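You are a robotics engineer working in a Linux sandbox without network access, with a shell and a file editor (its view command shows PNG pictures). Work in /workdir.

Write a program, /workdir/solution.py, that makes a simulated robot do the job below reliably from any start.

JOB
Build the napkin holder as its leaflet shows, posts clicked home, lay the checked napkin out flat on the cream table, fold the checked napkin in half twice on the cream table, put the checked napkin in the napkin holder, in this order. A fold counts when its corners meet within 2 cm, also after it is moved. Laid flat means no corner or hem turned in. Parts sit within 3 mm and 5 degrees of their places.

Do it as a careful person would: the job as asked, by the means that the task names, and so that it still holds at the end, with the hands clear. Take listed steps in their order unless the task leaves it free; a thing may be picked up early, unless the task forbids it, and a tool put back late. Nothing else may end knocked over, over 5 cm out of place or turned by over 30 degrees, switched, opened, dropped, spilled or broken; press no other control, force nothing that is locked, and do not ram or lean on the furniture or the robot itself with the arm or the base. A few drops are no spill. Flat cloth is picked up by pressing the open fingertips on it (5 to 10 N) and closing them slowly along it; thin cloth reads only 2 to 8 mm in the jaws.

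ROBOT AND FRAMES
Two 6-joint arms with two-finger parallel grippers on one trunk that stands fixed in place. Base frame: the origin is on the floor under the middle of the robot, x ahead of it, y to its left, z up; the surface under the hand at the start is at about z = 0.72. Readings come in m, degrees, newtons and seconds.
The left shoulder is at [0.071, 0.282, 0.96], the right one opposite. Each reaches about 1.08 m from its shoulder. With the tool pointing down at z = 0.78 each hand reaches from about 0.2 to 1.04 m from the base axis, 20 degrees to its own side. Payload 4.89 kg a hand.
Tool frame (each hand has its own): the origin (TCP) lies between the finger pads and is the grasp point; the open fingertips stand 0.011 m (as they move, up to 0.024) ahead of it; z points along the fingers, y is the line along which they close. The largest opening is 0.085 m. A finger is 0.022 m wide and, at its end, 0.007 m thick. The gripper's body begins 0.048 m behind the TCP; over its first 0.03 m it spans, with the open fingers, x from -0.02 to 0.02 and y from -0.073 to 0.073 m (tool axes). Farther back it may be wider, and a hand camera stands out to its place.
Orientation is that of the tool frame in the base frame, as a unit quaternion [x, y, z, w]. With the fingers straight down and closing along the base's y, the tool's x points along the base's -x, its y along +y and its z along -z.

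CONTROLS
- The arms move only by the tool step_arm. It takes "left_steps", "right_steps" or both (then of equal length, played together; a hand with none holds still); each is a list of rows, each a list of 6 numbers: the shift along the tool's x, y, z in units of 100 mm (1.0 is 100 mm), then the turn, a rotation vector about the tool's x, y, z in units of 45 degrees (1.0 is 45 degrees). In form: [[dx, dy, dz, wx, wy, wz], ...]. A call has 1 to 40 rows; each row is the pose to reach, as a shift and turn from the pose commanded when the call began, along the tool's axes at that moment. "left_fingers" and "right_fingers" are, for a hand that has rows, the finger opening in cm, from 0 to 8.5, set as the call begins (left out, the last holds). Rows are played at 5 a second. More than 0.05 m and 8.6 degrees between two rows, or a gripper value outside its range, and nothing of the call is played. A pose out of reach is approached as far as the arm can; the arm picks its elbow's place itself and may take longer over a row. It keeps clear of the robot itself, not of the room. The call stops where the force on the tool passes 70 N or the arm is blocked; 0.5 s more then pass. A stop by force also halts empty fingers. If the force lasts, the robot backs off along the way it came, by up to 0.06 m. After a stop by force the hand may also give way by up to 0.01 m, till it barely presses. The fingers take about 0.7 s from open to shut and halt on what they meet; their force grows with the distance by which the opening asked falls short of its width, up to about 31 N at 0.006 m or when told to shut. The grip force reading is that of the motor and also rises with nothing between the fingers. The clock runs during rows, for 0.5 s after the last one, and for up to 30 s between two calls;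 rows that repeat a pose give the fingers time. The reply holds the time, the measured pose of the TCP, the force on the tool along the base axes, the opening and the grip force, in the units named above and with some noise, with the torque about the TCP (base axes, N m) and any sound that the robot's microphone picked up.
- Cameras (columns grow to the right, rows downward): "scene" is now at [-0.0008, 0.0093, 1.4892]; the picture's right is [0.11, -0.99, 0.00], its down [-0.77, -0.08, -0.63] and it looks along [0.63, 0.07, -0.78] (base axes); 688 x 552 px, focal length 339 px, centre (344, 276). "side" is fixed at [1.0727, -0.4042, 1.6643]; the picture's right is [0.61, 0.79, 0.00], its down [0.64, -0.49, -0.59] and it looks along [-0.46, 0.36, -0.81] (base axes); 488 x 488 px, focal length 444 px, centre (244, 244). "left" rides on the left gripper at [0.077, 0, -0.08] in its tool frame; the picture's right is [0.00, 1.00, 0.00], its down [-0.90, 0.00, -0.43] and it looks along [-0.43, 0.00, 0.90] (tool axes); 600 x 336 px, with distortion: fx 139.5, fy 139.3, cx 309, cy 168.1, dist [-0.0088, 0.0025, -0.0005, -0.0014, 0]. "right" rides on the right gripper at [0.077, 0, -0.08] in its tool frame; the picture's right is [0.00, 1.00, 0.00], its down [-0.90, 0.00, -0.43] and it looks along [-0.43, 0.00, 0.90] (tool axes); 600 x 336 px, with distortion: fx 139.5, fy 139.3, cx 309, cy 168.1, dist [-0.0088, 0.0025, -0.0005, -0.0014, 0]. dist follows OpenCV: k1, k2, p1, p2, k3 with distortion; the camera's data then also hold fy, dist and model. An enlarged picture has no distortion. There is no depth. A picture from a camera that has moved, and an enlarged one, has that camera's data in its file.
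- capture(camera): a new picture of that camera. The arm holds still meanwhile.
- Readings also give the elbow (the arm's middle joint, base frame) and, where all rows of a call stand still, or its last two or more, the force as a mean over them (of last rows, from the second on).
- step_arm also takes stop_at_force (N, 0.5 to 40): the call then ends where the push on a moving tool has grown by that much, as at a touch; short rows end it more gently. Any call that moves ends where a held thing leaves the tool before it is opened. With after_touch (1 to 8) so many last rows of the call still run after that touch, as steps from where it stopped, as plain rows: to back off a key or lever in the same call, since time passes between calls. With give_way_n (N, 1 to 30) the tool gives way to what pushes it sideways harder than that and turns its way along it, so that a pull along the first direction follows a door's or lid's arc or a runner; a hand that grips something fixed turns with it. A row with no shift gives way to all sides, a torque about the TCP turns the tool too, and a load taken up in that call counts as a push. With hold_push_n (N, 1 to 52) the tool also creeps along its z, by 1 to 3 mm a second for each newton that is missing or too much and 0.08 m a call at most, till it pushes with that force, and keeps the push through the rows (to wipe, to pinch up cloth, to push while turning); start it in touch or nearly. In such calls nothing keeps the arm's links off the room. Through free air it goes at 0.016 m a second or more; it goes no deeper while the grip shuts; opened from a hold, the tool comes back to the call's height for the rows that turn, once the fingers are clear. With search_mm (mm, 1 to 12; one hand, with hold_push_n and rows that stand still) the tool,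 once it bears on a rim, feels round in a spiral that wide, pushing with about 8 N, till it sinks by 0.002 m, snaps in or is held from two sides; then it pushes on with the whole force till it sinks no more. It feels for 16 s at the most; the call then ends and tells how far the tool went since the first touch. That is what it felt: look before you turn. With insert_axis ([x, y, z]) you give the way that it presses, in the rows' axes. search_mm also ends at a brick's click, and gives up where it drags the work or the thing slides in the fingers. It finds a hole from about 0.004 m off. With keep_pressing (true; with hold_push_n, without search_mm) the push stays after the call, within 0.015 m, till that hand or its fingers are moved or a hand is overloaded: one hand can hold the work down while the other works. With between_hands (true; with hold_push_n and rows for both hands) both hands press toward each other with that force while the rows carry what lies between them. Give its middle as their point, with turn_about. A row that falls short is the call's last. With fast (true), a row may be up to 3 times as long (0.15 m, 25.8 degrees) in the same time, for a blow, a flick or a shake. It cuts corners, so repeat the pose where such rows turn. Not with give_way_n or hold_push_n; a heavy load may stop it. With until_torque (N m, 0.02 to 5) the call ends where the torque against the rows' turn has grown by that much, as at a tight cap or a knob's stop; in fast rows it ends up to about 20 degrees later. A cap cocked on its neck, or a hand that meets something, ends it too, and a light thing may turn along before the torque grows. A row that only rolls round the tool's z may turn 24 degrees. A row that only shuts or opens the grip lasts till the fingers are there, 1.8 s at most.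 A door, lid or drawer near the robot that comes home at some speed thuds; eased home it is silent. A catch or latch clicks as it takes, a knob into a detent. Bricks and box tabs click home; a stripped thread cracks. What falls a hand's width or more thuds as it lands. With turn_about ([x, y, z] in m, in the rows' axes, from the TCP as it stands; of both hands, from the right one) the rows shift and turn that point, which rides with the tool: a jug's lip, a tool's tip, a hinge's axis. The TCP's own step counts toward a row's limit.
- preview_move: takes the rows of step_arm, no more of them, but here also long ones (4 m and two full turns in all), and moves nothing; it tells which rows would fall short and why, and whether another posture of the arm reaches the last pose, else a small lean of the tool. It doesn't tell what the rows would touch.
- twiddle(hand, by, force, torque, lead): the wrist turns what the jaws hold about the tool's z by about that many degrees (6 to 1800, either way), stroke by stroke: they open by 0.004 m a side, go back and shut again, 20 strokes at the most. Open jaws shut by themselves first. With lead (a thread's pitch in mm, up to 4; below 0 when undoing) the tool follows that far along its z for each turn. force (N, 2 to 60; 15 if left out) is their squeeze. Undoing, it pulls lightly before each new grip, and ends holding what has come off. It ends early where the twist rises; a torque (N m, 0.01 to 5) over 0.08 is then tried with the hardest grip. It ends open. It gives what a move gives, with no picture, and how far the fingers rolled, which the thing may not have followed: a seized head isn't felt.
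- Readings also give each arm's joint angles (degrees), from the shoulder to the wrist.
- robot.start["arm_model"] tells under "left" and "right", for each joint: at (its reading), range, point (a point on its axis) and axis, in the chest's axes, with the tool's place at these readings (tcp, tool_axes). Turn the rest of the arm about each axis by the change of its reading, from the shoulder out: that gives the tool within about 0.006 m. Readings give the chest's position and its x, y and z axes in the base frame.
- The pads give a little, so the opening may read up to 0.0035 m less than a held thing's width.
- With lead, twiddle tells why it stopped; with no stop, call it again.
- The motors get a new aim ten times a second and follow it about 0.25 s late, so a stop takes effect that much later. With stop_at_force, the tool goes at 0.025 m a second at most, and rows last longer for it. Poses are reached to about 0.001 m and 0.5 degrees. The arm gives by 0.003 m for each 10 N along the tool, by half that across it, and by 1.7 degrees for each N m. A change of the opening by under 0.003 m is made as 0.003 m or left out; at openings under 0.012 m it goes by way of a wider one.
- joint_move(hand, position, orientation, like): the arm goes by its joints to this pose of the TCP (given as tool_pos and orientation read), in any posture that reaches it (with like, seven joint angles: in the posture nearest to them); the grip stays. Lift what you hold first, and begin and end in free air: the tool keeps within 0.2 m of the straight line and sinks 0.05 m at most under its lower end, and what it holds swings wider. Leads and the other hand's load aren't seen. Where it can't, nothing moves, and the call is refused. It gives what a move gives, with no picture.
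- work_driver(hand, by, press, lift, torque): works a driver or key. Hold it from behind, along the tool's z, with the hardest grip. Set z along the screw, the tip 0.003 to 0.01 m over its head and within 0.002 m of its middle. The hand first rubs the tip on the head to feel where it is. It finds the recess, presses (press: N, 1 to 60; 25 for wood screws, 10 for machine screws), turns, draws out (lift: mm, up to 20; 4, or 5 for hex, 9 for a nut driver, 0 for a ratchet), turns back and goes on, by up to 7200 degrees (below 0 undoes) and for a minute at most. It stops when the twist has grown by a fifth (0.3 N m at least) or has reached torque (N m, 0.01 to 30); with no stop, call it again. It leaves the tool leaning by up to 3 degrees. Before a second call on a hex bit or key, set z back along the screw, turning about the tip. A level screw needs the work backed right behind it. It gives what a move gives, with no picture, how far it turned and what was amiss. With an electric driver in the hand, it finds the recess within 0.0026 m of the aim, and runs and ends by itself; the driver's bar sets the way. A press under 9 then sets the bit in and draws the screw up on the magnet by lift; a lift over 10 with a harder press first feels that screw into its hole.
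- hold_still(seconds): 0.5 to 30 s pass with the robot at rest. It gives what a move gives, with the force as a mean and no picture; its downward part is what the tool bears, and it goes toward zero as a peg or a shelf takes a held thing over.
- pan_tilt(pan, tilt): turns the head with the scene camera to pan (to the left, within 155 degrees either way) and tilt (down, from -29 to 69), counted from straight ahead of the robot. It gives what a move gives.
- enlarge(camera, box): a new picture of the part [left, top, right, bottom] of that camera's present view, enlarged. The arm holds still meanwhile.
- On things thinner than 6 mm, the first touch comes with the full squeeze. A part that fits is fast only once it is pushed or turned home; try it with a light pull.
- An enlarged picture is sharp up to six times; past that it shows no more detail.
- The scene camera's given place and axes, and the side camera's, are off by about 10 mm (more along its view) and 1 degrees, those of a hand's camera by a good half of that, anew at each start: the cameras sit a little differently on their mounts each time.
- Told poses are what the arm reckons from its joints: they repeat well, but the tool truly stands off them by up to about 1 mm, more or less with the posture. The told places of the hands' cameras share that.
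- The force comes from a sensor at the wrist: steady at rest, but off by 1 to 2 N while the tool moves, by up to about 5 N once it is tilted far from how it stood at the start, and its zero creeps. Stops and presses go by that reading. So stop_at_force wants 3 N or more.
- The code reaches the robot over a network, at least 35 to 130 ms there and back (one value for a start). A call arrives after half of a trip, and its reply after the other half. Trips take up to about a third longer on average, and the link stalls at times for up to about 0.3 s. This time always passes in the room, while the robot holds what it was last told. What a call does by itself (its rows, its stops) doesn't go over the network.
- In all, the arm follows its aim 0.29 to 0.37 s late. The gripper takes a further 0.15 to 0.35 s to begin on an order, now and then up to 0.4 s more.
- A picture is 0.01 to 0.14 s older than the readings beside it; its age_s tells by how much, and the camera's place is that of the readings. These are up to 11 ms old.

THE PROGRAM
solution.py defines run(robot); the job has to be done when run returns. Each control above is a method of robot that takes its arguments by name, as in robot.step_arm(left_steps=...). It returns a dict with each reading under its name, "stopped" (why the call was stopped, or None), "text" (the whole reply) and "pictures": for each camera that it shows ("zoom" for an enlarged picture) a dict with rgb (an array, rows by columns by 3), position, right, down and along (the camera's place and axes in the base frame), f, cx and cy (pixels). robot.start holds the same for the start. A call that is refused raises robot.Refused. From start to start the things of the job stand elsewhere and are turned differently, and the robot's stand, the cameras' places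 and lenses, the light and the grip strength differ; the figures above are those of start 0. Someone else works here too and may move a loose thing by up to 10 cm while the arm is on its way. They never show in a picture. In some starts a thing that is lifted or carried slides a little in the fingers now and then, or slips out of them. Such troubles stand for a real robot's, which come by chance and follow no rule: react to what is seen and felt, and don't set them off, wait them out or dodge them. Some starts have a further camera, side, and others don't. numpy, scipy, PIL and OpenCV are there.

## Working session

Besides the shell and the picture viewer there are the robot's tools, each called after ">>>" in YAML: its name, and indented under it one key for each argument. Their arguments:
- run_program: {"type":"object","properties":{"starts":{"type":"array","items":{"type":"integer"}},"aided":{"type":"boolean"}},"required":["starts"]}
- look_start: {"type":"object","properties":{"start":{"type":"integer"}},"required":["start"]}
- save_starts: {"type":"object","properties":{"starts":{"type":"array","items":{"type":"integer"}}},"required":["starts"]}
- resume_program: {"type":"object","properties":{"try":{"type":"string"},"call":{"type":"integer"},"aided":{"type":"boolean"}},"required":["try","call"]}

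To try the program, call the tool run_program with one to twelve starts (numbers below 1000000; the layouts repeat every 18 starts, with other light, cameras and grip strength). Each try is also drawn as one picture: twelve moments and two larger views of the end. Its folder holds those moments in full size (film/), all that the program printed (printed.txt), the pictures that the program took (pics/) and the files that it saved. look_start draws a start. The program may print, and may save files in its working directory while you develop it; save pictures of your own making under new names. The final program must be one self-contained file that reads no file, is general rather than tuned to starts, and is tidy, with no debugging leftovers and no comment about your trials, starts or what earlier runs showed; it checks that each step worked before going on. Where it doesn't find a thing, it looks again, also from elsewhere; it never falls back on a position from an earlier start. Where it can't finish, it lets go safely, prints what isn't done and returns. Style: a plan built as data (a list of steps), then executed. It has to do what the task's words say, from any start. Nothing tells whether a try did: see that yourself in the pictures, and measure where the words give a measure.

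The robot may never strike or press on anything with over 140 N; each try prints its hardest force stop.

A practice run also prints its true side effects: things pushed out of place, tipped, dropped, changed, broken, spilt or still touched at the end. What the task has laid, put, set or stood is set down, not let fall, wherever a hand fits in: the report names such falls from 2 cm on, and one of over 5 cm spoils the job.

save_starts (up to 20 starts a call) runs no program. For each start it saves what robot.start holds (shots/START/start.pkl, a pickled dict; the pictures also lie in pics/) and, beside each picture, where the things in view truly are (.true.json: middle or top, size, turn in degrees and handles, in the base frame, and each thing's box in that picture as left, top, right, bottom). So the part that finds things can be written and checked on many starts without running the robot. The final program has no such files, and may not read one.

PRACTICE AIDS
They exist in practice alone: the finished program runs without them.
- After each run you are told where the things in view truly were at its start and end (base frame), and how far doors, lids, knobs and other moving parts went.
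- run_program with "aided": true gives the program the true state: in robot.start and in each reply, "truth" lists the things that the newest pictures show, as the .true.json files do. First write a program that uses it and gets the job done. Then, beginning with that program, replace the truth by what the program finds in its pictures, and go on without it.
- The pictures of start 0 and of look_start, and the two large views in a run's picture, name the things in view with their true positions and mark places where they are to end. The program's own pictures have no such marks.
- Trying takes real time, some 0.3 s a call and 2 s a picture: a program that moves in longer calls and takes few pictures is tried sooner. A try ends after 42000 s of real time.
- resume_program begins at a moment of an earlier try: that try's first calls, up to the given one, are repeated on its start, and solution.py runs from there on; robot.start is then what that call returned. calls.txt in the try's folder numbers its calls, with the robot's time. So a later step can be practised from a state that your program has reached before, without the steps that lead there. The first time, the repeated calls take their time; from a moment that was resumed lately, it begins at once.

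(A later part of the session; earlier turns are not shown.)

```bash
cd /workdir; cat src/flat.py
```

```text
# ---------------------------------------------------------------- turning the napkin on the table

def pivot(bench):
    """The place near the free spot where the napkin has most room to turn."""
    blocks = bench.blocks()[1:]
    return max((bench.spot + vec(-x, y, 0) for x, y in itertools.product((0, 0.02, 0.04), (0, 0.04, 0.08))),
               key=lambda place: min(leeway(place[None], blocks), 0.24) - 0.3 * norm(place - bench.spot))


def stroke_course(bench, tools, place, spin):
    return (swung(bench, tools, place, spin * share) for share in np.linspace(0, 1, 2 + int(abs(spin) / 15)))


def best_stroke(bench, depth, middle, place, angle):
    """The holds and tools with which both hands can turn the napkin by the largest share of the angle, and that share.
    `depth` tells how far points, counted from the napkin's middle, lie inside it."""
    blocks = bench.blocks()
    for strokes, radius, skew, closing in itertools.product((1, 2, 3, 4), (0.11, 0.08), (0, 20, -20, 40, -40, 60, -60), (0, 90)):
        spin = angle / strokes
        line = 90 - spin / 2 + skew
        offsets = np.outer((radius, -radius), direction(line))
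        if abs(spin) / 2 + abs(skew) < 85 and depth(offsets).min() > 0.022 and inside(bench.table, middle + offsets).min() > 0.03:
            holds = {hand: Hold(middle + offset, direction(line + closing), STILL, NARROW) for hand, offset in zip(HANDS, offsets)}
            for _, tools in takes(bench, holds):
                if passes(bench, tools, stroke_course(bench, tools, place, spin), blocks):
                    return holds, tools, spin
    raise Trouble("the hands cannot turn the napkin")


def turn_napkin(bench, napkin, place, angle):
    """Press both hands on the napkin, slide it to that place and turn it there, stroke by stroke."""
    middle, done = at_height(napkin.middle, TABLE), 0.0
    bench.turns += 1
    while middle is not place or abs(angle - done) > 1:
        holds, tools, spin = best_stroke(
            bench, lambda offsets: napkin.depth(napkin.middle + offsets @ turn(UP, done)), middle, place, angle - done)
        dbg_plan('turn', tools)
        note('plan turn', round(angle), round(spin), place[:2])
        hover(bench, tools, holds)
        press_on(bench, tools, PUSH)
        level = at_height(place, np.mean([fingertips(bench, hand)[2] for hand in HANDS]))
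        glide(bench, list(stroke_course(bench, present(bench, HANDS), level, spin)), 0.07, hold_push_n=PUSH)
        move_hands(bench, [raised(present(bench, HANDS), 0.06)], 0.12)
        lift_off(bench, HANDS)
        middle, done, bench.napkin = place, done + spin, place
        bench.hems = [turn(UP, spin) @ hem for hem in bench.hems]
        bench.trail = None if bench.trail is None else turn(UP, spin) @ bench.trail


# ---------------------------------------------------------------- laying the napkin out flat

LIGHT = 3
Drape = collections.namedtuple("Drape", "drop span length width")
CONE, TRIANGLE, SQUARE = Drape(0.42, 0, 0.45, 0.18), Drape(0.235, 0.42, 0.25, 0.46), Drape(0.3, 0.29, SIDE, SIDE)
# The stops that draw the napkin onto the table, as (share of the way, share of the drop).
DRAWING = ((0.24, 0.93), (0.52, 0.62), (0.76, 0.35), (1, 0.11), (0.99, 0.02))
# A grasp with a `twist` can be had only once the napkin is turned by that angle.
Grasp = collections.namedtuple("Grasp", "cost shape holds front twist", defaults=(None,))
Landing = collections.namedtuple("Landing", "cost way centre run scraped")
Round = collections.namedtuple("Round", "cost grasp tools spin landing")


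def beak_hold(tip, inset=0.028):
    """A pinch that folds the tip along its middle."""
    return Hold(tip.place - tip.out * inset, np.cross(UP, tip.out), STILL, 0.05)


def corner_hold(tip, inset=0.035):
    """A pinch in which the outer finger draws a corner inward."""
    return Hold(tip.place - tip.out * inset, -tip.out, -tip.out * 0.023, 0.046)


def hem_grasps(bench, napkin, cost, holds, front):
    """The napkin hangs open from the two ends of a hem. They are taken as they lie or after the napkin is turned."""
    for pair in either_hand(*holds):
        yield Grasp(cost, SQUARE, pair, front)
    for way in (0, -90):
        twist, place = wrap(way - heading(front)), pivot(bench)
        spin = turn(UP, twist)
        moved = (hold._replace(point=place + spin @ (hold.point - napkin.middle), across=spin @ hold.across, drag=spin @ hold.drag)
                 for hold in holds)
        for pair in either_hand(*moved):
            yield Grasp(cost + 0.15 + abs(twist) / 1500 + 0.4 * bench.turns, SQUARE, pair, direction(way), twist)


def square_grasps(bench, napkin):
    """What is turned in falls open if it hangs at the bottom, so the hem with the truest corners is taken."""
    corners = napkin.corners
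    tips = [napkin.tip(unit(corner - corners.mean(0))) for corner in corners]
    gaps = [norm(tip.place - corner) + max(0, abs(tip.angle - 100) - 12) / 1200 for tip, corner in zip(tips, corners)]
    for k in range(4):
        if max(gaps[k], gaps[k - 1]) < 0.085:
            holds = [corner_hold(tip) if tip.angle > 70 else beak_hold(tip) for tip in (tips[k], tips[k - 1])]
            yield from hem_grasps(bench, napkin, 16 * (gaps[k] + gaps[k - 1]), holds, unit(corners[k] - corners[k - 3]))


def triangle_grasps(bench, napkin, ends):
    """Where the napkin lies folded from corner to corner, its short sides are hems, and the upper of its two apexes is wanted.
    Which kind of pinch leaves the lower one behind depends on the weave, so they are tried in turn."""
    up = unit(np.cross(UP, ends[0].place - ends[1].place))
    up *= np.sign(up @ (napkin.middle - ends[0].place))
    apex = napkin.tip(up)
    hold = (corner_hold, beak_hold)[len(bench.missed) % 2](napkin.top_corner(apex))._replace(single=True)
    for end, far_end in (ends, ends[::-1]):
        side = apex.place - end.place
        if side @ up > 0.165 and apex.angle < 135 and 0.24 < norm(side) < 0.35:
            cost, front = 0.7 + 6 * abs(SIDE - norm(side)) + max(0, end.angle - 65) / 60, unit(np.cross(UP, side))
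            yield from hem_grasps(bench, napkin, cost, (hold, beak_hold(end)), front * np.sign(front @ (end.place - far_end.place)))


def chord_grasps(bench, napkin):
    """A cone has a corner at each end, and hung from these it becomes a triangle."""
    longest = max((direction(angle) for angle in range(0, 180, 10)), key=lambda way: np.ptp(napkin.rim @ way))
    ends = sorted((napkin.tip(way) for way in (longest, -longest)), key=lambda end: -end.place[1])
    chord = ends[0].place - ends[1].place
    if norm(chord) < 0.36:
        return []
    sides = list(triangle_grasps(bench, napkin, ends)) if 0.38 < napkin.share < 0.65 else []
    cost, holds = 1.9 + 8 * max(0, 0.42 - norm(chord)) + 0.8 * bool(sides), dict(zip(HANDS, map(beak_hold, ends)))
    return sides + [Grasp(cost, TRIANGLE, holds, unit(np.cross(UP, chord)) * sense) for sense in (1, -1)]


def within_walls(bench, hold):
    """The hold, moved off the holder's sides if it lies on the plate."""
    if not on_holder(bench, hold.point):
        return hold
    return hold._replace(point=apply(bench.holder, apply(np.linalg.inv(bench.holder), hold.point).clip(-0.04, 0.04)))


def cone_grasps(bench, napkin):
    """Hung from any tip, the napkin becomes a cone; if no tip can be had, its middle has to do."""
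    knot = napkin.plan.places(np.argwhere(napkin.stripes).mean(0)) if napkin.stripes.any() else napkin.middle
    tips = {tuple(tip.place.round(2)): tip for tip in (napkin.tip(direction(angle)) for angle in range(0, 360, 10))}
    deepest = napkin.plan.places(np.unravel_index(napkin.depths.argmax(), napkin.depths.shape))
    for hand, tip in itertools.product(HANDS, tips.values()):
        free = norm(tip.place - knot) if bench.trail is None else (tip.place - napkin.middle) @ bench.trail
        yield Grasp(3.9 - 4 * min(free, 0.25) + max(0, tip.angle - 85) / 60, CONE, {hand: beak_hold(tip)}, tip.out)
    for hand, way in itertools.product(HANDS, (AHEAD, LEFT)):
        yield Grasp(8, CONE, {hand: within_walls(bench, beak_hold(Tip(deepest, way, 360), 0))}, way)


def unfolding_grasps(bench, napkin):
    """A folded napkin falls open when it is lifted by its top layer, on the side where its hems lie."""
    front = unit(sum(bench.hems))
    if len(bench.hems) == 1:
        tips = (napkin.tip(unit(front + np.cross(UP, front) * side)) for side in (1, -1))
        return hem_grasps(bench, napkin, 0, [corner_hold(tip, 0.045)._replace(single=True) for tip in tips], front)
    hold = within_walls(bench, beak_hold(napkin.tip(front), 0.05))._replace(single=True)
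    return [Grasp(0, CONE, {hand: hold}, front) for hand in HANDS]


def grasps_on(bench, napkin):
    """The ways to take the napkin, best first. What has been tried in vain since the last cone counts for less."""
    found = [*cone_grasps(bench, napkin), *chord_grasps(bench, napkin), *(square_grasps(bench, napkin) if napkin.share > 0.56 else ()),
             *(unfolding_grasps(bench, napkin) if bench.hems else ())]
    tried = list(itertools.takewhile(lambda shape: shape is not CONE, bench.rounds[::-1]))

    def cost(grasp):
        missed = sum(shape is grasp.shape and (grasp.twist is not None or norm(hold.point - place) < 0.03)
                     for hold in grasp.holds.values() for shape, place in bench.missed)
        again = grasp.shape is SQUARE and tried[:1] == [SQUARE] and bench.trail is not None \
            and turn(UP, grasp.twist or 0) @ bench.trail @ grasp.front < -0.7
        return (grasp.cost + 0.4 * missed + (1.3 * (napkin.share < 0.7) + 0.1 * again) * tried.count(grasp.shape)
                + 4 * (grasp.shape is not SQUARE and napkin.share > 0.75))

    def on_table(hold):
        return inside(bench.table, hold.point + np.outer((-0.03, 0.03), hold.across)).min() > 0.008

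    return sorted((grasp._replace(cost=cost(grasp)) for grasp in found if all(map(on_table, grasp.holds.values()))),
                  key=lambda grasp: grasp.cost)


def landings(bench, shape):
    """Where and which way that shape could be drawn onto the table; over its edge is best, which scrapes the cloth smooth."""
    blocks = bench.blocks()[1:]
    for angle, x, y, drag in itertools.product(range(0, 360, 30), (0, -0.04, 0.04), (0, 0.07, 0.14), (0.17, 0.13, 0.09, 0.05, 0.01)):
        way, centre, run = direction(angle), bench.spot + vec(x, y, 0), shape.length / 2 + drag
        foot, rim = rim_of(centre - way * run, way, 0, shape.width), rim_of(centre, way, shape.length, shape.width)
        overhang = -inside(bench.table, foot)
        scraped = bool(overhang.min() > 0.015)
        if (drag < 0.1 or scraped and shape is SQUARE) and (shape is not CONE or overhang.max() < 0) \
                and clearance(bench, rim, blocks) > 0.005 and leeway(foot, blocks) > 0.015:
            askew = abs(wrap(angle, 90)) / 300 if shape is SQUARE else abs(wrap(angle - 90 * (shape is CONE), 180)) / 100
            yield Landing(1.2 * norm(centre - bench.spot) + max(3 * (0.09 - drag), (drag - 0.09) / 2) + askew
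                          + (0.35 if shape is SQUARE else 0.15) * (not scraped) + 5 * max(0, 0.07 - leeway(rim, blocks)),
                          way, centre, run, scraped)


def course(bench, plan, tools, spread=0.0):
    """The stops that hang the napkin up and those that draw it onto the table."""
    shape, (_, way, centre, run, scraped) = plan.grasp.shape, plan.landing
    start, hang = held_line(tools)[0], centre - way * run
    top, length = max(0.33, shape.drop + 0.075), run + shape.length / 2 - 0.035
    lifting = (swung(bench, tools, start + along * (hang - start) + UP * z * top, plan.spin * spun, spread=-0.006)
               for along, z, spun in ((0.02, 0.18, 0), (0.1, 0.5, 0.1), (0.35, 0.85, 0.4), (0.7, 1, 0.75), (1, 1, 1)))
    laying = (swung(bench, tools, hang + way * along * length + UP * z * shape.drop, plan.spin, spread=spread)
              for along, z in ((0, 1.13),) + ((0, 0.88),) * scraped + DRAWING)
    return lifting, laying


def feasible(bench, plan, start, stops, blocks):
    """Can the hands pass the stops and then open on the table?"""
    stops, kept = itertools.tee(stops)
    if not passes(bench, start, stops, blocks):
        return False
    ends = {hand: shifted(tool, ironing(tool, plan.landing.centre)) for hand, tool in list(kept)[-1].items()}
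    return all(bench.room(hand, tool, IRON, blocks[1:]) > 0 for tools in (ends, withdrawn(ends)) for hand, tool in tools.items())


def rounds_for(bench, grasp, places):
    """All the rounds that begin with that grasp, feasible or not."""
    for (cost, tools), landing in itertools.product(takes(bench, grasp.holds), places):
        spin = wrap(heading(landing.way) - heading(grasp.front))
        if abs(spin) < (180 if len(tools) == 1 else 115 if grasp.twist is None else 5):
            yield Round(grasp.cost + 0.1 * cost + landing.cost + abs(spin) / 700, grasp, tools, spin, landing)


def best_round(bench, napkin):
    """The cheapest round that the arms can do."""
    blocks, best = bench.blocks(), None
    places = {shape: list(landings(bench, shape)) for shape in (CONE, TRIANGLE, SQUARE)}
    for grasp in grasps_on(bench, napkin):
        limit = np.inf if best is None else best.cost
        if grasp.cost > limit:
            break
        for plan in sorted((plan for plan in rounds_for(bench, grasp, places[grasp.shape]) if plan.cost < limit), key=lambda plan: plan.cost):
            tools = dragged(plan.tools, grasp.holds)
            if feasible(bench, plan, tools, itertools.chain(*course(bench, plan, tools, 0.01)), blocks):
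                best = plan
                break
    if best is None:
        raise Trouble("no hand reaches the napkin")
    return best


def catch(bench, napkin, hand, tool, hold):
    """Pinch with one hand, with a wider bite each time that the cloth does not buckle; tells whether it has what it wants."""
    inward = unit(at_height(napkin.middle - hold.point, 0))
    for wider in (0, 0.01, 0.02):
        bite = hold.bite + wider
        start = shifted(tool, inward * wider / 2 + tool[:3, 2] * (tip_reach(hold.bite) - tip_reach(bite)))
        if wider:
            glide(bench, [raised({hand: start}, 0.07)], 0.12, fingers=bite)
        caught = pinch(bench, {hand: start}, {hand: hold._replace(drag=hold.drag * bite / hold.bite)},
                       LIGHT if hold.single and not wider else PUSH)
        if caught and not (hold.single and bench.rig.opening(hand) > TWO_LAYERS):
            return True
        iron_out(bench, [hand], napkin.middle)
        if caught:
            break
    return False


def take_up(bench, napkin, plan):
    shape, holds = plan.grasp.shape, plan.grasp.holds
    hover(bench, plan.tools, holds)
    for hand in sorted(holds, key=lambda hand: not holds[hand].single):
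        if not catch(bench, napkin, hand, plan.tools[hand], holds[hand]):
            bench.missed.append((shape, holds[hand].point))
            if bench.pinches:
                iron_out(bench, bench.pinches, napkin.middle)
            raise Trouble("the fingers did not catch the cloth as they should")
    bench.missed, bench.hems, bench.turns = [], [], 0
    bench.rounds.append(shape)
    return present(bench, plan.tools)


def spread_out(bench, napkin, plan):
    """One round: pinch the napkin up, let it hang, taut if from two hands, and draw it onto the table."""
    shape, landing = plan.grasp.shape, plan.landing
    dbg_round(plan)
    tools, spread = take_up(bench, napkin, plan), 0.0
    carry(bench, list(course(bench, plan, tools)[0]), 0.2)
    if len(tools) == 2:
        slack = max(0.01, shape.span / 2 - norm(held_line(tools)[1]))
        most = next((most for most in (slack, slack / 2) if feasible(
            bench, plan, present(bench, tools), course(bench, plan, tools, most)[1], bench.blocks())), 0.01)
        spread = draw_taut(bench, most + 0.008) - 0.008
        dbg_hang(bench)
    bench.napkin, bench.trail = landing.centre, -landing.way
    carry(bench, list(course(bench, plan, tools, spread)[1]), 0.16)
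    dbg_hands(bench, 'laid', list(tools) if shape is SQUARE else [])
    iron_out(bench, list(tools), landing.centre)
    lift_off(bench, tools)


def sweeps(bench, napkin):
    """Holds for the places where the cloth falls short of its square; the outer finger starts on what is turned in."""
    points, holds = [], []
    for gap, point, out in sorted((gap for gap in napkin.gaps() if gap[0] > 0.007), key=lambda gap: -gap[0]):
        ray = point - np.outer(np.arange(np.clip(2 * gap + 0.012, 0.068, 0.13), 0.2, 0.002) - NARROW / 2, out)
        start = ray[np.argmax(napkin.depth(ray) > 0.015)]
        if all(norm(point - taken) > 0.07 for taken in points) and inside(bench.table, point) > 0:
            points.append(point)
            holds.append(Hold(start, out, out * (WIDE - NARROW) / 2, NARROW))
    return holds[:6]


def well_placed(bench, napkin):
    return inside(bench.table, napkin.corners).min() > 0.003 and not (napkin.flat and first_fold(bench, napkin) is None)


def smooth(bench, napkin):
    """Sweep out what is turned in, for as long as that helps: one fingertip holds the cloth down while the other strokes outward."""
    before = np.inf
    while napkin.share > 0.9:
        if not well_placed(bench, napkin):
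            turn_napkin(bench, napkin, bench.spot + napkin.middle - napkin.corners.mean(0),
                        -wrap(heading(napkin.corners[0] - napkin.corners[1]), 90))
            napkin, bench.turns = see_napkin(bench), 0
        missing, holds = sum(max(0, gap) for gap, _, _ in napkin.gaps()), sweeps(bench, napkin)
        if napkin.flat or not holds or missing > 0.75 * before:
            break
        for tools, share in shared_out(bench, holds):
            dbg_plan('sweep', tools)
            hover(bench, tools, share)
            press_on(bench, tools, PUSH)
            move_hands(bench, [dragged(present(bench, tools), share)], 0.015, fingers=WIDE, hold_push_n=PUSH)
            move_hands(bench, [raised(present(bench, tools), 0.06)], 0.12)
            lift_off(bench, tools)
        napkin, before = see_napkin(bench), missing
    return napkin


def lay_flat(bench):
    """Spread and smooth the napkin, round by round, till its whole square shows within reach."""
    bench.rounds, bench.missed, bench.turns = [], [], 0
    for _ in range(40):
        dbg_cap()
        try:
            napkin = last_seen(bench)
            if napkin.flat and well_placed(bench, napkin):
                dbg_parallax(bench, napkin)
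                bench.seen, bench.hems = napkin, []
                return
            plan = best_round(bench, napkin)
            if plan.grasp.twist is None:
                spread_out(bench, napkin, plan)
                bench.seen = smooth(bench, see_napkin(bench))
            else:
                turn_napkin(bench, napkin, pivot(bench), plan.grasp.twist)
        except Trouble as trouble:
            note('TROUBLE', trouble)
            free_hands(bench)
    raise Trouble("the napkin does not come flat")
```

```bash
cd /workdir; cat src/room.py src/main.py src/dev.py src/rs.py; cat src/outline.py
```

```text
# ---------------------------------------------------------------- a place for the napkin

def bare_cells(view, plan):
    """Where the view shows smooth table or the napkin."""
    maps = colour_maps(view)
    grain = np.hypot(*np.gradient(cv2.GaussianBlur(view.logs[..., 1], (0, 0), 0.8)))
    napkin = ndimage.binary_opening(plan.draw(view, maps["napkin"]) > 0.5, iterations=2)
    smooth = plan.draw(view, maps["table"] * ramp(grain, 0.05, 0.025)) > 0.5
    return ndimage.binary_opening(smooth | ndimage.binary_dilation(napkin, iterations=10), np.ones((13, 13)))


def survey(bench):
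    """Find how far the things behind the holder reach; tells how far the holder can slide to the right."""
    holder = bench.holder[:3, 3]
    plan = Plan(holder, 0.9, 0.005)
    places = plan.grid()
    free = on_holder(bench, places, 0.035)
    for y in (-0.35, 0, 0.4):
        view = look_down(bench, at_height(holder + LEFT * y, TABLE), 0.5)
        free |= bare_cells(view, plan)
        dbg(view, 'map')
    taken = ~ndimage.binary_closing(free, iterations=3) & (inside(bench.table, places) > 0.04)
    taken = places[ndimage.binary_opening(taken, np.ones((5, 5)))] - holder
    behind = taken[(taken[:, 0] > 0.12) & (taken[:, 0] < 0.26) & (np.abs(taken[:, 1]) < 0.45)] + holder
    if len(behind):
        bench.back, bench.back_end = max(bench.back, behind[:, 0].min()), behind[:, 1].max() + 0.02
    beside = taken[(np.abs(taken[:, 0]) < 0.1) & (taken[:, 1] < 0)]
    return min(0.45, -beside[:, 1].max(initial=-1) - SLAB.half[0] - 0.02)


def leeway(points, blocks):
    """How far the points on the table stay from the blocks."""
    return room_around(np.c_[points[:, :2], np.full(len(points), TABLE + 0.01), np.zeros(len(points))], blocks)


def clearance(bench, points, blocks):
    """How far the points on the table stay from its edge and from the blocks."""
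    return min(inside(bench.table, points).min(), leeway(points, blocks))


def rim_of(middle, along, length, width):
    """Points round a rectangle whose length lies along that way."""
    spots = np.array([(a, b) for a in (-0.5, 0, 0.5) for b in (-0.5, 0, 0.5)])
    return middle + spots @ (along * length, np.cross(UP, along) * width)


def strain(bench, spot):
    """How awkward it is for the arms to work on a napkin that is spread out about the spot."""
    total = 0.0
    for hand, side in SIDES.items():
        near, far = (norm(at_height(spot + vec(x, side * SIDE / 2, 0) - bench.rig.arms[hand].root, 0))
                     for x in (-SIDE / 2, SIDE / 2))
        total += (max(0, far - 0.8) / 0.1) ** 2 + (max(0, 0.45 - near) / 0.07) ** 2
    return total + (max(0, 0.57 - spot[0]) / 0.06) ** 2 + (max(0, abs(spot[1]) - 0.05) / 0.12) ** 2


def make_room(bench):
    """Choose a free spot for the napkin that both hands reach, and slide the holder to the right of it."""
    bench.heap = None
    check_holder(bench)
    run, holder, blocks = survey(bench), bench.holder[:3, 3], bench.fixtures()[1:]

    def cost(spot):
        shift = max(0, holder[1] - spot[1] + 0.43)
        spare = clearance(bench, rim_of(spot, AHEAD, SIDE, SIDE + 0.08), blocks)
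        if spare < 0.01 or shift > run + 0.07:
            return np.inf
        return strain(bench, spot) + shift + 20 * max(0, shift - run) + 40 * max(0, 0.035 - spare)

    bench.spot = min(Plan(holder, 0.6, 0.015).grid().reshape(-1, 3), key=cost)
    if cost(bench.spot) == np.inf:
        raise Trouble("there is no room on the table for the napkin")
    shift = min(run, holder[1] - bench.spot[1] + 0.43)
    note('room', bench.spot, 'run', run, 'shift', shift, 'back', bench.back, bench.back_end, 'holder', holder)
    if shift > 0.025:
        pull_holder(bench, RIGHT_SLAT, -LEFT * shift - AHEAD * min(0.03, shift / 4))


# ---------------------------------------------------------------- the plan

Step = collections.namedtuple("Step", "name action arguments recovery attempts")


def recover_napkin(bench):
    bench.seen = None
    free_hands(bench)


LAY_FLAT = Step("lay the napkin out flat", lay_flat, (), recover_napkin, 2)
PLAN = [
    Step("find the base and its parts", get_bearings, (), None, 3),
    Step("click the far left post home", fit_part, (("post", 0),), sort_out_parts, 6),
    Step("click the far right post home", fit_part, (("post", 3),), sort_out_parts, 6),
    Step("click the near left post home", fit_part, (("post", 1),), sort_out_parts, 6),
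    Step("click the near right post home", fit_part, (("post", 2),), sort_out_parts, 6),
    Step("slide the left slat in", fit_part, (LEFT_SLAT,), sort_out_parts, 6),
    Step("slide the right slat in", fit_part, (RIGHT_SLAT,), sort_out_parts, 6),
    Step("slide the near slat in", fit_part, (NEAR_SLAT,), sort_out_parts, 6),
    Step("slide the far slat in", fit_part, (FAR_SLAT,), sort_out_parts, 6),
    Step("make room for the napkin", make_room, (), None, 3),
    LAY_FLAT,
    Step("fold the napkin in half", fold_once, (), recover_napkin, 10),
    Step("fold the napkin in half again", fold_again, (), recover_napkin, 10),
    Step("put the napkin in the holder", put_away, (), recover_napkin, 8),
    Step("take the hands away", draw_back, (HANDS,), None, 2),
]


def work_through(bench, mishaps):
    """Carry the plan out, with new attempts where a step fails; tells the steps that are not done."""
    failures, index, recovery = collections.Counter(), 0, None
    while index < len(PLAN):
        step = PLAN[index]
        try:
            if recovery is not None:
                recovery(bench)
            note('STEP', step.name, round(time.time() - T0))
            step.action(bench, *step.arguments)
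            index, recovery = index + 1, None
        except mishaps as trouble:
            print(f"{step.name}: {trouble}")
            note('TROUBLE', trouble)
            failures[step.name] += 1
            index, recovery = PLAN.index(LAY_FLAT) if isinstance(trouble, Spoilt) else index, step.recovery
            if failures[step.name] >= step.attempts:
                break
    return PLAN[index:]


def run(robot):
    bench, mishaps = Bench(robot), (Trouble, robot.Refused)
    try:
        undone = work_through(bench, mishaps)
    except TimeUp:
        return print('TIME UP')
    for let_go_of in (put_back, free_hands) if undone else ():
        try:
            let_go_of(bench)
        except mishaps as trouble:
            print(f"letting go: {trouble}")
    print("Not done: " + "; ".join(step.name for step in undone) if undone else "Done.")
import os, time, pickle
np.set_printoptions(precision=4, suppress=True, linewidth=150)
START = int(os.getcwd().split('start')[-1].split('_')[0]) if 'start' in os.getcwd() else -1
T0 = time.time()
_call = Rig.call
def _logged(self, name, **k):
    r = _call(self, name, **k)
    self.n = getattr(self, 'n', 0) + 1
    extra = [l for l in r['text'].split('\n') if not l.startswith(('t:', 'left_', 'right_', 'chest', 'head', 'left j', 'right j')) and 'times; it has' not in l]
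    with open('log.txt', 'a') as f:
        f.write(f"#{self.n} t={self.state['t']} real={time.time()-T0:.0f} {name} " + str({a: (len(b) if a.endswith('_steps') else b) for a, b in k.items()}) + ''.join(
            f" | {h[0]} {self.state[h+'_tool_pos']} F{self.state[h+'_ft_force']} o={self.state[h+'_opening']} g={self.state[h+'_gripper_force']}" for h in HANDS if h + '_steps' in k) + ' ' + ' / '.join(extra) + '\n')
    return r
Rig.call = _logged
def note(*a):
    with open('log.txt', 'a') as f:
        print('   >>', *a, file=f)
def truth(rig, name):
    return [t for t in rig.state.get('truth', []) if t['name'] == name]
def snap(rig, cam, p, rad, tag):
    "dev picture about world point p"
    if cam in HANDS:
        c = dict(f=139.5, cx=309, cy=168); d = apply(np.linalg.inv(rig.tool(cam)), p) - vec(.077, 0, -.08)
        v = vec(d[1], d @ vec(-.903, 0, -.43), d @ vec(-.43, 0, .903)); W, H = 600, 336
    else:
        if not hasattr(rig, 'sc') or rig.sc[0] != rig.state['head pan, tilt']:
            rig.sc = rig.state['head pan, tilt'], rig.call('capture', camera='scene')['pictures']['scene']
        c = rig.sc[1]; d = p - c['position']; v = vec(d @ c['right'], d @ c['down'], d @ c['along']); H, W = c['rgb'].shape[:2]
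    u = c['cx'] + c['f'] * v[0] / v[2]; w = c['cy'] + c['f'] * v[1] / v[2]; r = c['f'] * rad / v[2]
    rx = min(r * W / H, W / 2); r = min(r, H / 2); u = np.clip(u, rx, W - rx); w = np.clip(w, r, H - r)
    pic = rig.call('enlarge', camera=cam, box=[int(u - rx), int(w - r), int(u + rx), int(w + r)])['pictures']['zoom']
    cv2.imwrite(f's{rig.n:03d}_{tag}.png', pic['rgb'][:, :, ::-1])
    return pic
def dbg(view, tag, *things):
    global DBG
    DBG = globals().get('DBG', 0) + 1
    k = 2 if tag == 'stock' else 1
    im = cv2.resize(view.rgb, None, fx=k, fy=k, interpolation=cv2.INTER_CUBIC)
    for shape, frame in things:
        for p in visible_edges(view, shape, frame, [t for t in things if t[0] is not shape])[1]:
            cv2.circle(im, (int((p[0] * k + (k - 1) / 2) * 8), int((p[1] * k + (k - 1) / 2) * 8)), 5, (0, 255, 0), -1, cv2.LINE_AA, 3)
    cv2.imwrite(f'd{DBG:03d}_{tag}.jpg', im[:, :, ::-1])
    pickle.dump((dict(rgb=view.rgb, told=view.told, frame=view.frame, f=view.f, centre=view.centre, white=view.white, fingers=[(s.boxes, f) for s, f in view.fingers]), [(s.boxes, f) for s, f in things]), open(f'd{DBG:03d}_{tag}.pkl', 'wb'))
    note('pic', DBG, tag)
LAST = {}
def _px(napkin, p):
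    c = napkin.plan.cells(p); return int((napkin.plan.count - c[1]) * 2), int((napkin.plan.count - c[0]) * 2)
def dbg_cloth(bench, view, napkin, whole):
    global DBG
    DBG = globals().get('DBG', 0) + 1
    t = truth(bench.rig, 'checked napkin'); t = t[0] if t else None
    pickle.dump((dict(rgb=view.rgb, told=view.told, frame=view.frame, f=view.f, centre=view.centre, white=view.white, fingers=[(s.boxes, f) for s, f in view.fingers]), []), open(f'd{DBG:03d}_cloth.pkl', 'wb'))
    pickle.dump(dict(truth=t, table=bench.table, holder=bench.holder, spot=bench.spot, trail=bench.trail, back=(bench.back, bench.back_end), middle=None if napkin is None else napkin.middle, call=bench.rig.n, fitted=list(bench.fitted), eyes={h: (e.mount, e.trim, e.white, e.lens.f, e.lens.centre) for h, e in bench.eyes.items()}, more={k: v for k, v in vars(bench).items() if k not in ('rig', 'eyes', 'fitted', 'loose', 'load', 'rounds', 'seen')}), open(f'd{DBG:03d}_state.pk', 'wb'))
    if napkin is None:
        cv2.imwrite(f'c{DBG:03d}.jpg', view.rgb[:, :, ::-1]); return note('pic', DBG, 'no napkin')
    im = np.nan_to_num(napkin.plan.draw(view, view.rgb.astype(np.float32)))[::-1, ::-1, ::-1].astype(np.uint8)
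    im = cv2.resize(im, None, fx=2, fy=2, interpolation=cv2.INTER_CUBIC)
    for p in napkin.rim[::3]: cv2.circle(im, _px(napkin, p), 1, (0, 255, 255), -1)
    sq = napkin.share > 0.6
    if sq: cv2.polylines(im, [np.array([_px(napkin, p) for p in napkin.corners])], True, (0, 160, 0), 1)
    for k, p in enumerate(t['own_corners'] if t else []): cv2.circle(im, _px(napkin, np.array(p)), 5, (0, 0, 255), 2); cv2.putText(im, str(k), _px(napkin, np.array(p) + (0.01, 0, 0)), 0, 0.6, (0, 0, 255), 2)
    _, a, b = napkin.box()
    text = f"#{bench.rig.n} a={napkin.share:.3f} box={norm(a):.3f}x{norm(b):.3f}" + (f" gap={max(g[0] for g in napkin.gaps()):.3f}" if sq else '') + (f" open={t['lies_open']} top={t['top_z']}" if t else '')
    u, v = _px(napkin, napkin.middle); u, v = np.clip(u, 270, 630), np.clip(v, 270, 630)
    LAST.update(im=im, napkin=napkin, name=f'c{DBG:03d}.jpg', crop=(slice(v - 270, v + 270), slice(u - 270, u + 270)))
    cv2.putText(im, text, (u - 268, v + 262), 0, 0.48, (0, 0, 0), 3); cv2.putText(im, text, (u - 268, v + 262), 0, 0.48, (255, 255, 255), 1)
    cv2.imwrite(LAST['name'], im[LAST['crop']])
    c = np.array(t['own_corners']) if t else None
    note('cloth', DBG, text, '' if whole else 'CUT', '' if t is None else f"d={[round(1000 * norm(c[i] - c[j])) for i, j in ((0, 1), (1, 2), (2, 3), (3, 0), (0, 2), (1, 3))]} z={(1000 * (c[:, 2] - TABLE)).round().astype(int).tolist()}")
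def dbg_plan(tag, tools):
    for hand, T in tools.items():
        p = apply(T, UP * 0.02); y = T[:3, 1] * (0.008 if tag == 'sweep' else 0.028)
        if LAST and LAST['napkin'] is not None:
            cv2.line(LAST['im'], _px(LAST['napkin'], p - y), _px(LAST['napkin'], p + y), (255, 0, 255) if hand == 'left' else (0, 255, 0), 3)
            cv2.imwrite(LAST['name'], LAST['im'][LAST['crop']])
    note(tag, [(h[0], T[:2, 3].round(3).tolist(), round(swing_and_yaw(T[:3, :3])[1]), round(np.degrees(np.arccos(min(1, -T[2, 2]))))) for h, T in tools.items()])
def dbg_map(free):
    cv2.imwrite('map.png', cv2.resize(free[::-1, ::-1].astype(np.uint8) * 255, None, fx=2, fy=2, interpolation=cv2.INTER_NEAREST))
def dbg_hands(bench, tag, hands, box=(195, 90, 425, 280)):
    if not DETAIL: return
    for h in hands:
        pic = bench.rig.call('enlarge', camera=h, box=list(box))['pictures']['zoom']
        cv2.imwrite(f's{bench.rig.n:03d}{h[0]}_{tag}.jpg', pic['rgb'][:, 60:-60, ::-1])
        t = truth(bench.rig, 'checked napkin')
        if t:
            c = np.array(t[0]['own_corners']); k = apply(np.linalg.inv(bench.rig.tool(h)), c) * 1000
            note(tag, 'o', bench.rig.opening(h), ((c - (0, 0, TABLE)) * 1000).round().astype(int).tolist(), 'd', [round(1000 * norm(c[i] - c[j])) for i, j in ((0, 1), (1, 2), (2, 3), (3, 0), (0, 2), (1, 3))], 'tool', k[np.linalg.norm(k, axis=1) < 50].round().astype(int).tolist())
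DETAIL = True
def dbg_cap():
    if time.time() - T0 > CAP: raise TimeUp()
class TimeUp(Exception): pass

CAP = 5400
def dbg_hang(bench):
    if not DETAIL: return
    rig = bench.rig; p = (rig.place('left') + rig.place('right')) / 2 - UP * 0.17
    if 'side' in rig.robot.start['pictures']:
        c = rig.robot.start['pictures']['side']; d = p - c['position']; v = vec(d @ c['right'], d @ c['down'], d @ c['along'])
        r = c['f'] * 0.3 / v[2]; u, w = (np.clip(c[k] + c['f'] * v[i] / v[2], r, 488 - r) for i, k in enumerate(('cx', 'cy')))
        pic = rig.call('enlarge', camera='side', box=[int(u - r), int(w - r), int(u + r), int(w + r)])['pictures']['zoom']
        cv2.imwrite(f's{rig.n:03d}s_hang.jpg', pic['rgb'][:, :, ::-1])
    try: snap(rig, 'scene', p, 0.25, 'hang')
    except Exception as e: note('snap', e)
RNG = np.random.default_rng(START + 1)
def variant(name, options):
    choice = options[RNG.integers(len(options))]
    note('variant', name, choice)
    return choice
def dbg_round(plan):
    dbg_plan('round', plan.tools)
    grasp, L = plan.grasp, plan.landing
    note('plan', {CONE: 'cone', TRIANGLE: 'tri', SQUARE: 'sq'}[grasp.shape], round(plan.cost, 2), round(grasp.cost, 2), '', 'scrape' * L.scraped, ''.join('d' if norm(h.drag) else 'b' for h in grasp.holds.values()), 'push', 6, 'spin', round(plan.spin), 'way', round(heading(L.way)), 'run', round(L.run - grasp.shape.length / 2, 2), L.centre[:2])
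AGAIN = True
def dbg_again():
    note('FINISHED', round(time.time() - T0))
    if AGAIN and time.time() - T0 < CAP - 900: raise Spoilt('once more')
def dbg_even(bench, napkin, holds):
    if not DETAIL or len(holds) < 2: return
    out = []
    for h, hold in holds.items():
        view = bench.eyes[h].look(area(hold.point, 0.1, 0)); p = at_height(fingertips(bench, h), TABLE + 0.003); inw = unit(at_height(napkin.middle - p, 0))
        d = [stripe_offset(view, p + hold.across * s * (CHECK - hold.bite / 2), hold.across * s, inw * 0.012) for s in (1, -1)]
        out.append([None if x is None else round(1000 * x, 1) for x in d])
    note('even', out, 'across', hold.across[:2].round(2))
def dbg_parallax(bench, napkin):
    if not DETAIL: return
    global DBG
    for y in (0.2, -0.2):
        m = at_height(napkin.middle, TABLE); look_down(bench, m + LEFT * y, 0.42)
        h = min(HANDS, key=lambda h: norm(bench.rig.place(h) - m - LEFT * y)); view = bench.eyes[h].look(area(m, 0.22, 0)); DBG += 1
        pickle.dump((dict(rgb=view.rgb, told=view.told, frame=view.frame, f=view.f, centre=view.centre, white=view.white, fingers=[(s.boxes, f) for s, f in view.fingers]), []), open(f'd{DBG:03d}_par.pkl', 'wb'))

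def _safe(f):
    def g(*a, **k):
        try: return f(*a, **k)
        except Exception as e: note('DEBUGFAIL', f.__name__, repr(e)[:150])
    return g
dbg_even, dbg_parallax, dbg, dbg_cloth, dbg_plan, dbg_hands, dbg_hang, dbg_round, dbg_map = map(_safe, (dbg_even, dbg_parallax, dbg, dbg_cloth, dbg_plan, dbg_hands, dbg_hang, dbg_round, dbg_map))
class Revived:
    def __init__(self, robot, start): self._r, self.start = robot, start
    def __getattr__(self, n): return getattr(self._r, n)
def revive(robot, run, number):
    "a Bench as it was at picture `number` of that run"
    s = pickle.load(open(f'/workdir/runs/{run}/d{number:03d}_state.pk', 'rb'))
    start = dict(pickle.load(open('/workdir/shots/0/start.pkl', 'rb'))); start.update({k: v for k, v in robot.start.items() if k != 'pictures'})
    if 'eyes' not in s:
        start['pictures'] = {h: robot.capture(camera=h)['pictures'][h] for h in HANDS}
    bench = Bench(Revived(robot, start))
    if 'eyes' in s:
        for h in HANDS:
            e = bench.eyes[h]; e.mount, e.trim, e.white, e.lens.f, e.lens.centre = s['eyes'][h]
        bench.fitted = {k: POST if k[0] == 'post' else SLAT for k in s['fitted']}
        for k, v in s['more'].items(): setattr(bench, k, v)
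    else:
        for l in open(f'/workdir/runs/{run}/log.txt'):
            if '>> calib' in l:
                bench.eyes[l.split()[2]].trim = jolted(np.eye(4), np.array(l.split('[')[1].split(']')[0].split(), float) / 1000)
        bench.fitted = {k: POST if k[0] == 'post' else SLAT for k in SEATS}
    bench.table, bench.holder, bench.spot, bench.trail = s['table'], s['holder'], s['spot'], s['trail']
    bench.back, bench.back_end = s['back']
    bench.napkin = None if s['middle'] is None else at_height(s['middle'], TABLE)
    return bench
def peek(bench, hand, middle, distance=0.4):
    "picture of the napkin by this hand, leaving the other where it is"
    if 1:
        side = SIDES[hand]
        tool = bench.eyes[hand].aim(middle, distance, facing(0, 0, -side * 25), 0.07)
        bench.travel(hand, tool, fingers=0.085)
        view = bench.eyes[hand].look(area(middle, 0.24, 0))
    napkin, whole = trace(view, middle, lambda p: inside(bench.table, p) > -0.02)
    dbg_cloth(bench, view, napkin, whole)
    return napkin


# ---------------------------------------------------------------- the napkin's outline

SIDE, CHECK, BLUR = 0.331, 0.083, 0.0035
Tip = collections.namedtuple("Tip", "place out angle")


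class Outline:
    """The napkin as it lies, seen from above: `mask` and `stripes` are maps on the plan."""

    def __init__(self, plan, mask, stripes):
        contours, _ = cv2.findContours(mask.astype(np.uint8), cv2.RETR_EXTERNAL, cv2.CHAIN_APPROX_NONE)
        rim = ndimage.gaussian_filter1d(plan.places(max(contours, key=len)[:, 0, ::-1]), 1.0, axis=0, mode="wrap")
        along = np.cumsum(np.linalg.norm(rim - np.roll(rim, 1, 0), axis=1))
        self.rim = np.column_stack([np.interp(np.arange(along[0], along[-1], 0.002), along, v) for v in rim.T])
        self.plan, self.mask, self.stripes = plan, mask, stripes & mask
        self.middle = plan.places(np.argwhere(mask).mean(0))
        self.share = mask.sum() * plan.cell ** 2 / SIDE ** 2
        self.depths = (ndimage.distance_transform_edt(mask) - ndimage.distance_transform_edt(~mask)) * plan.cell

    def depth(self, points):
        """How far the points lie inside the outline."""
        return ndimage.map_coordinates(self.depths, self.plan.cells(np.atleast_2d(points)).T, order=1, mode="nearest")

    def edge(self, point, way):
        """Where the cloth ends on the way from the point."""
        ray = point + np.outer(np.arange(0, SIDE, 0.001), unit(way))
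        return ray[np.argmax(self.depth(ray) < 0)] - unit(way) * BLUR

    def tip(self, way):
        """The outline's farthest point that way, the way in which it points and its angle."""
        place, cloth = self.rim[np.argmax(self.rim @ way)], self.plan.places(np.argwhere(self.mask))
        near = cloth[np.linalg.norm(cloth - place, axis=1) < 0.06]
        out = unit(place - near.mean(0))
        return Tip(place - out * BLUR, out, len(near) * self.plan.cell ** 2 / (np.pi * 0.06 ** 2) * 360)

    def top_corner(self, tip):
        """The top layer's corner: that tip, unless two stripes that cross one check from it show it to lie farther in."""
        places = Plan(tip.place, 0.07, 0.002, tip.place[2]).grid().reshape(-1, 3)
        places = places[(np.linalg.norm(places - tip.place, axis=1) < 0.07) & (self.depth(places) > -0.018)]
        stripes, run, fits = ndimage.gaussian_filter(self.stripes.astype(float), 1.5), np.arange(0.012, 0.145, 0.004), []
        for angle, skew in itertools.product(range(-27, 28, 3), (-4, -2, 0, 2, 4)):
            a, b = (direction(heading(-tip.out) + angle + side * (45 + skew)) for side in (1, -1))
            lines = places[:, None, None] + np.array([CHECK * a + np.outer(run, b), CHECK * b + np.outer(run, a)])
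            found = ndimage.map_coordinates(stripes, np.moveaxis(self.plan.cells(lines), -1, 0), order=1).mean(2)
            scores = np.sqrt(found.prod(1)) - 2.5 * np.linalg.norm(places - tip.place, axis=1)
            fits.append((scores.max(), Tip(places[scores.argmax()] + unit(a + b) * BLUR, -unit(a + b), 90 + 2 * skew)))
        score, corner = max(fits, key=lambda fit: fit[0])
        return corner if score > 0.3 and norm(corner.place - tip.place) > 0.02 and self.depth(corner.place)[0] > 0.01 else tip

    def band(self, angle):
        """The middle of the napkin along that heading if its hems ran across it, and how well the stripes agree."""
        normal = direction(angle)
        rim = (self.rim - self.middle) @ normal
        stripes = (self.plan.places(np.argwhere(self.stripes)) - self.middle) @ normal
        spare = (SIDE - np.ptp(rim)) / 2
        middles = (rim.max() + rim.min()) / 2 + np.linspace(-1, 1, 41) * max(spare, 0)

        def near(values, line):
            return np.exp(-((values - middles[:, None] - line) / 0.005) ** 2).sum(1)

        scores = sum(near(stripes, k * CHECK) for k in (-1, 0, 1)) + sum(near(rim, k * SIDE / 2) for k in (-1, 1))
        return scores.max() * ramp(spare, -0.02, -0.003), angle, middles[scores.argmax()]

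    def corners(self):
        """Where the four corners would be, in turn, if nothing were turned in."""
        first = max(self.band(angle) for angle in np.arange(0, 180, 1.5))
        first = max(self.band(first[1] + angle) for angle in np.arange(-1, 1.1, 0.5))
        second = max(self.band(first[1] + 90 + angle) for angle in np.arange(-8, 8.1, 0.5))
        normals = np.array([direction(first[1]), direction(second[1]), UP])
        return np.array([self.middle + np.linalg.solve(normals, (first[2] + a * SIDE / 2, second[2] + b * SIDE / 2, 0))
                         for a, b in ((1, 1), (-1, 1), (-1, -1), (1, -1))])

    def gaps(self):
        """Points along the hems' proper places, corners first, as (distance from the cloth, point, way out)."""
        centre, found = self.corners.mean(0), []
        for share, (corner, following) in itertools.product(np.arange(8) / 8, zip(self.corners, np.roll(self.corners, -1, 0))):
            point = corner + share * (following - corner)
            out = unit((corner + following) / 2 - centre) if share else unit(corner - centre)
            nearest = self.rim[np.linalg.norm(self.rim - point, axis=1).argmin()]
            found.append((-self.depth(point)[0], point, unit(out * 0.008 + point - nearest)))
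        return found

    @property
    def flat(self):
        return self.share > 0.975 and max(gap for gap, _, _ in self.gaps()) < 0.01

    def box(self):
        """The middle of the smallest rectangle around the outline and its two sides as vectors, the longer first."""
        corners = self.plan.places(cv2.boxPoints(cv2.minAreaRect(self.plan.cells(self.rim).astype(np.float32))))
        return corners.mean(0), *sorted((corners[1] - corners[0], corners[2] - corners[1]), key=norm, reverse=True)

    def measures(self, length, width, over):
        """Is it a rectangle of that size, larger by `over` at most?"""
        _, long, short = self.box()
        return (all(-0.025 < excess < over for excess in (norm(long) - length, norm(short) - width))
                and self.share * SIDE ** 2 > 0.85 * norm(long) * norm(short))


def blueness(view, points):
    """How much bluer than the table the points look; NaN where they are out of the picture or behind the fingers."""
    red, _, blue = untinted(view)
    rays = (points - view.place) @ view.fingers[0][1][:3, :3]
    return np.where(-rays[..., 0] < 0.65 * rays[..., 2], view.sample(view.project(points), blue - red), np.nan)


def trace(view, middle, allowed):
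    """The outline of the napkin about the middle and at its height, or None, and whether all of it shows. `allowed` tells
    at which points it may lie."""
    plan = Plan(middle, 0.45, 0.002, middle[2] + 0.003)
    places = plan.grid()
    blue, red = blueness(view, places), np.nan_to_num(plan.draw(view, view.logs[..., 0]))
    shown, pale = np.isfinite(blue), red > np.percentile(view.logs[..., 0], 90) - 0.65
    # The stripes are hardly bluer than the plate, but far paler.
    blue = np.where(shown & allowed(places) & (pale | (blue > 0.42)), blue, 0)
    core = ndimage.binary_opening(blue > 0.42, iterations=2)
    labels, count = ndimage.label(ndimage.binary_dilation(core, iterations=5))
    if not count:
        return None, False
    near = labels == 1 + ndimage.sum(core, labels, range(1, count + 1)).argmax()
    mask = ndimage.binary_fill_holes(ndimage.binary_closing(near & (blue > 0.15), iterations=2))
    mask = ndimage.binary_opening(mask)
    if mask.sum() * plan.cell ** 2 < 0.004:
        return None, False
    stripes = cv2.morphologyEx(red, cv2.MORPH_TOPHAT, np.ones((7, 7))) > 0.25
    return Outline(plan, mask, stripes), bool(ndimage.binary_erosion(shown, iterations=3)[mask].all())
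```

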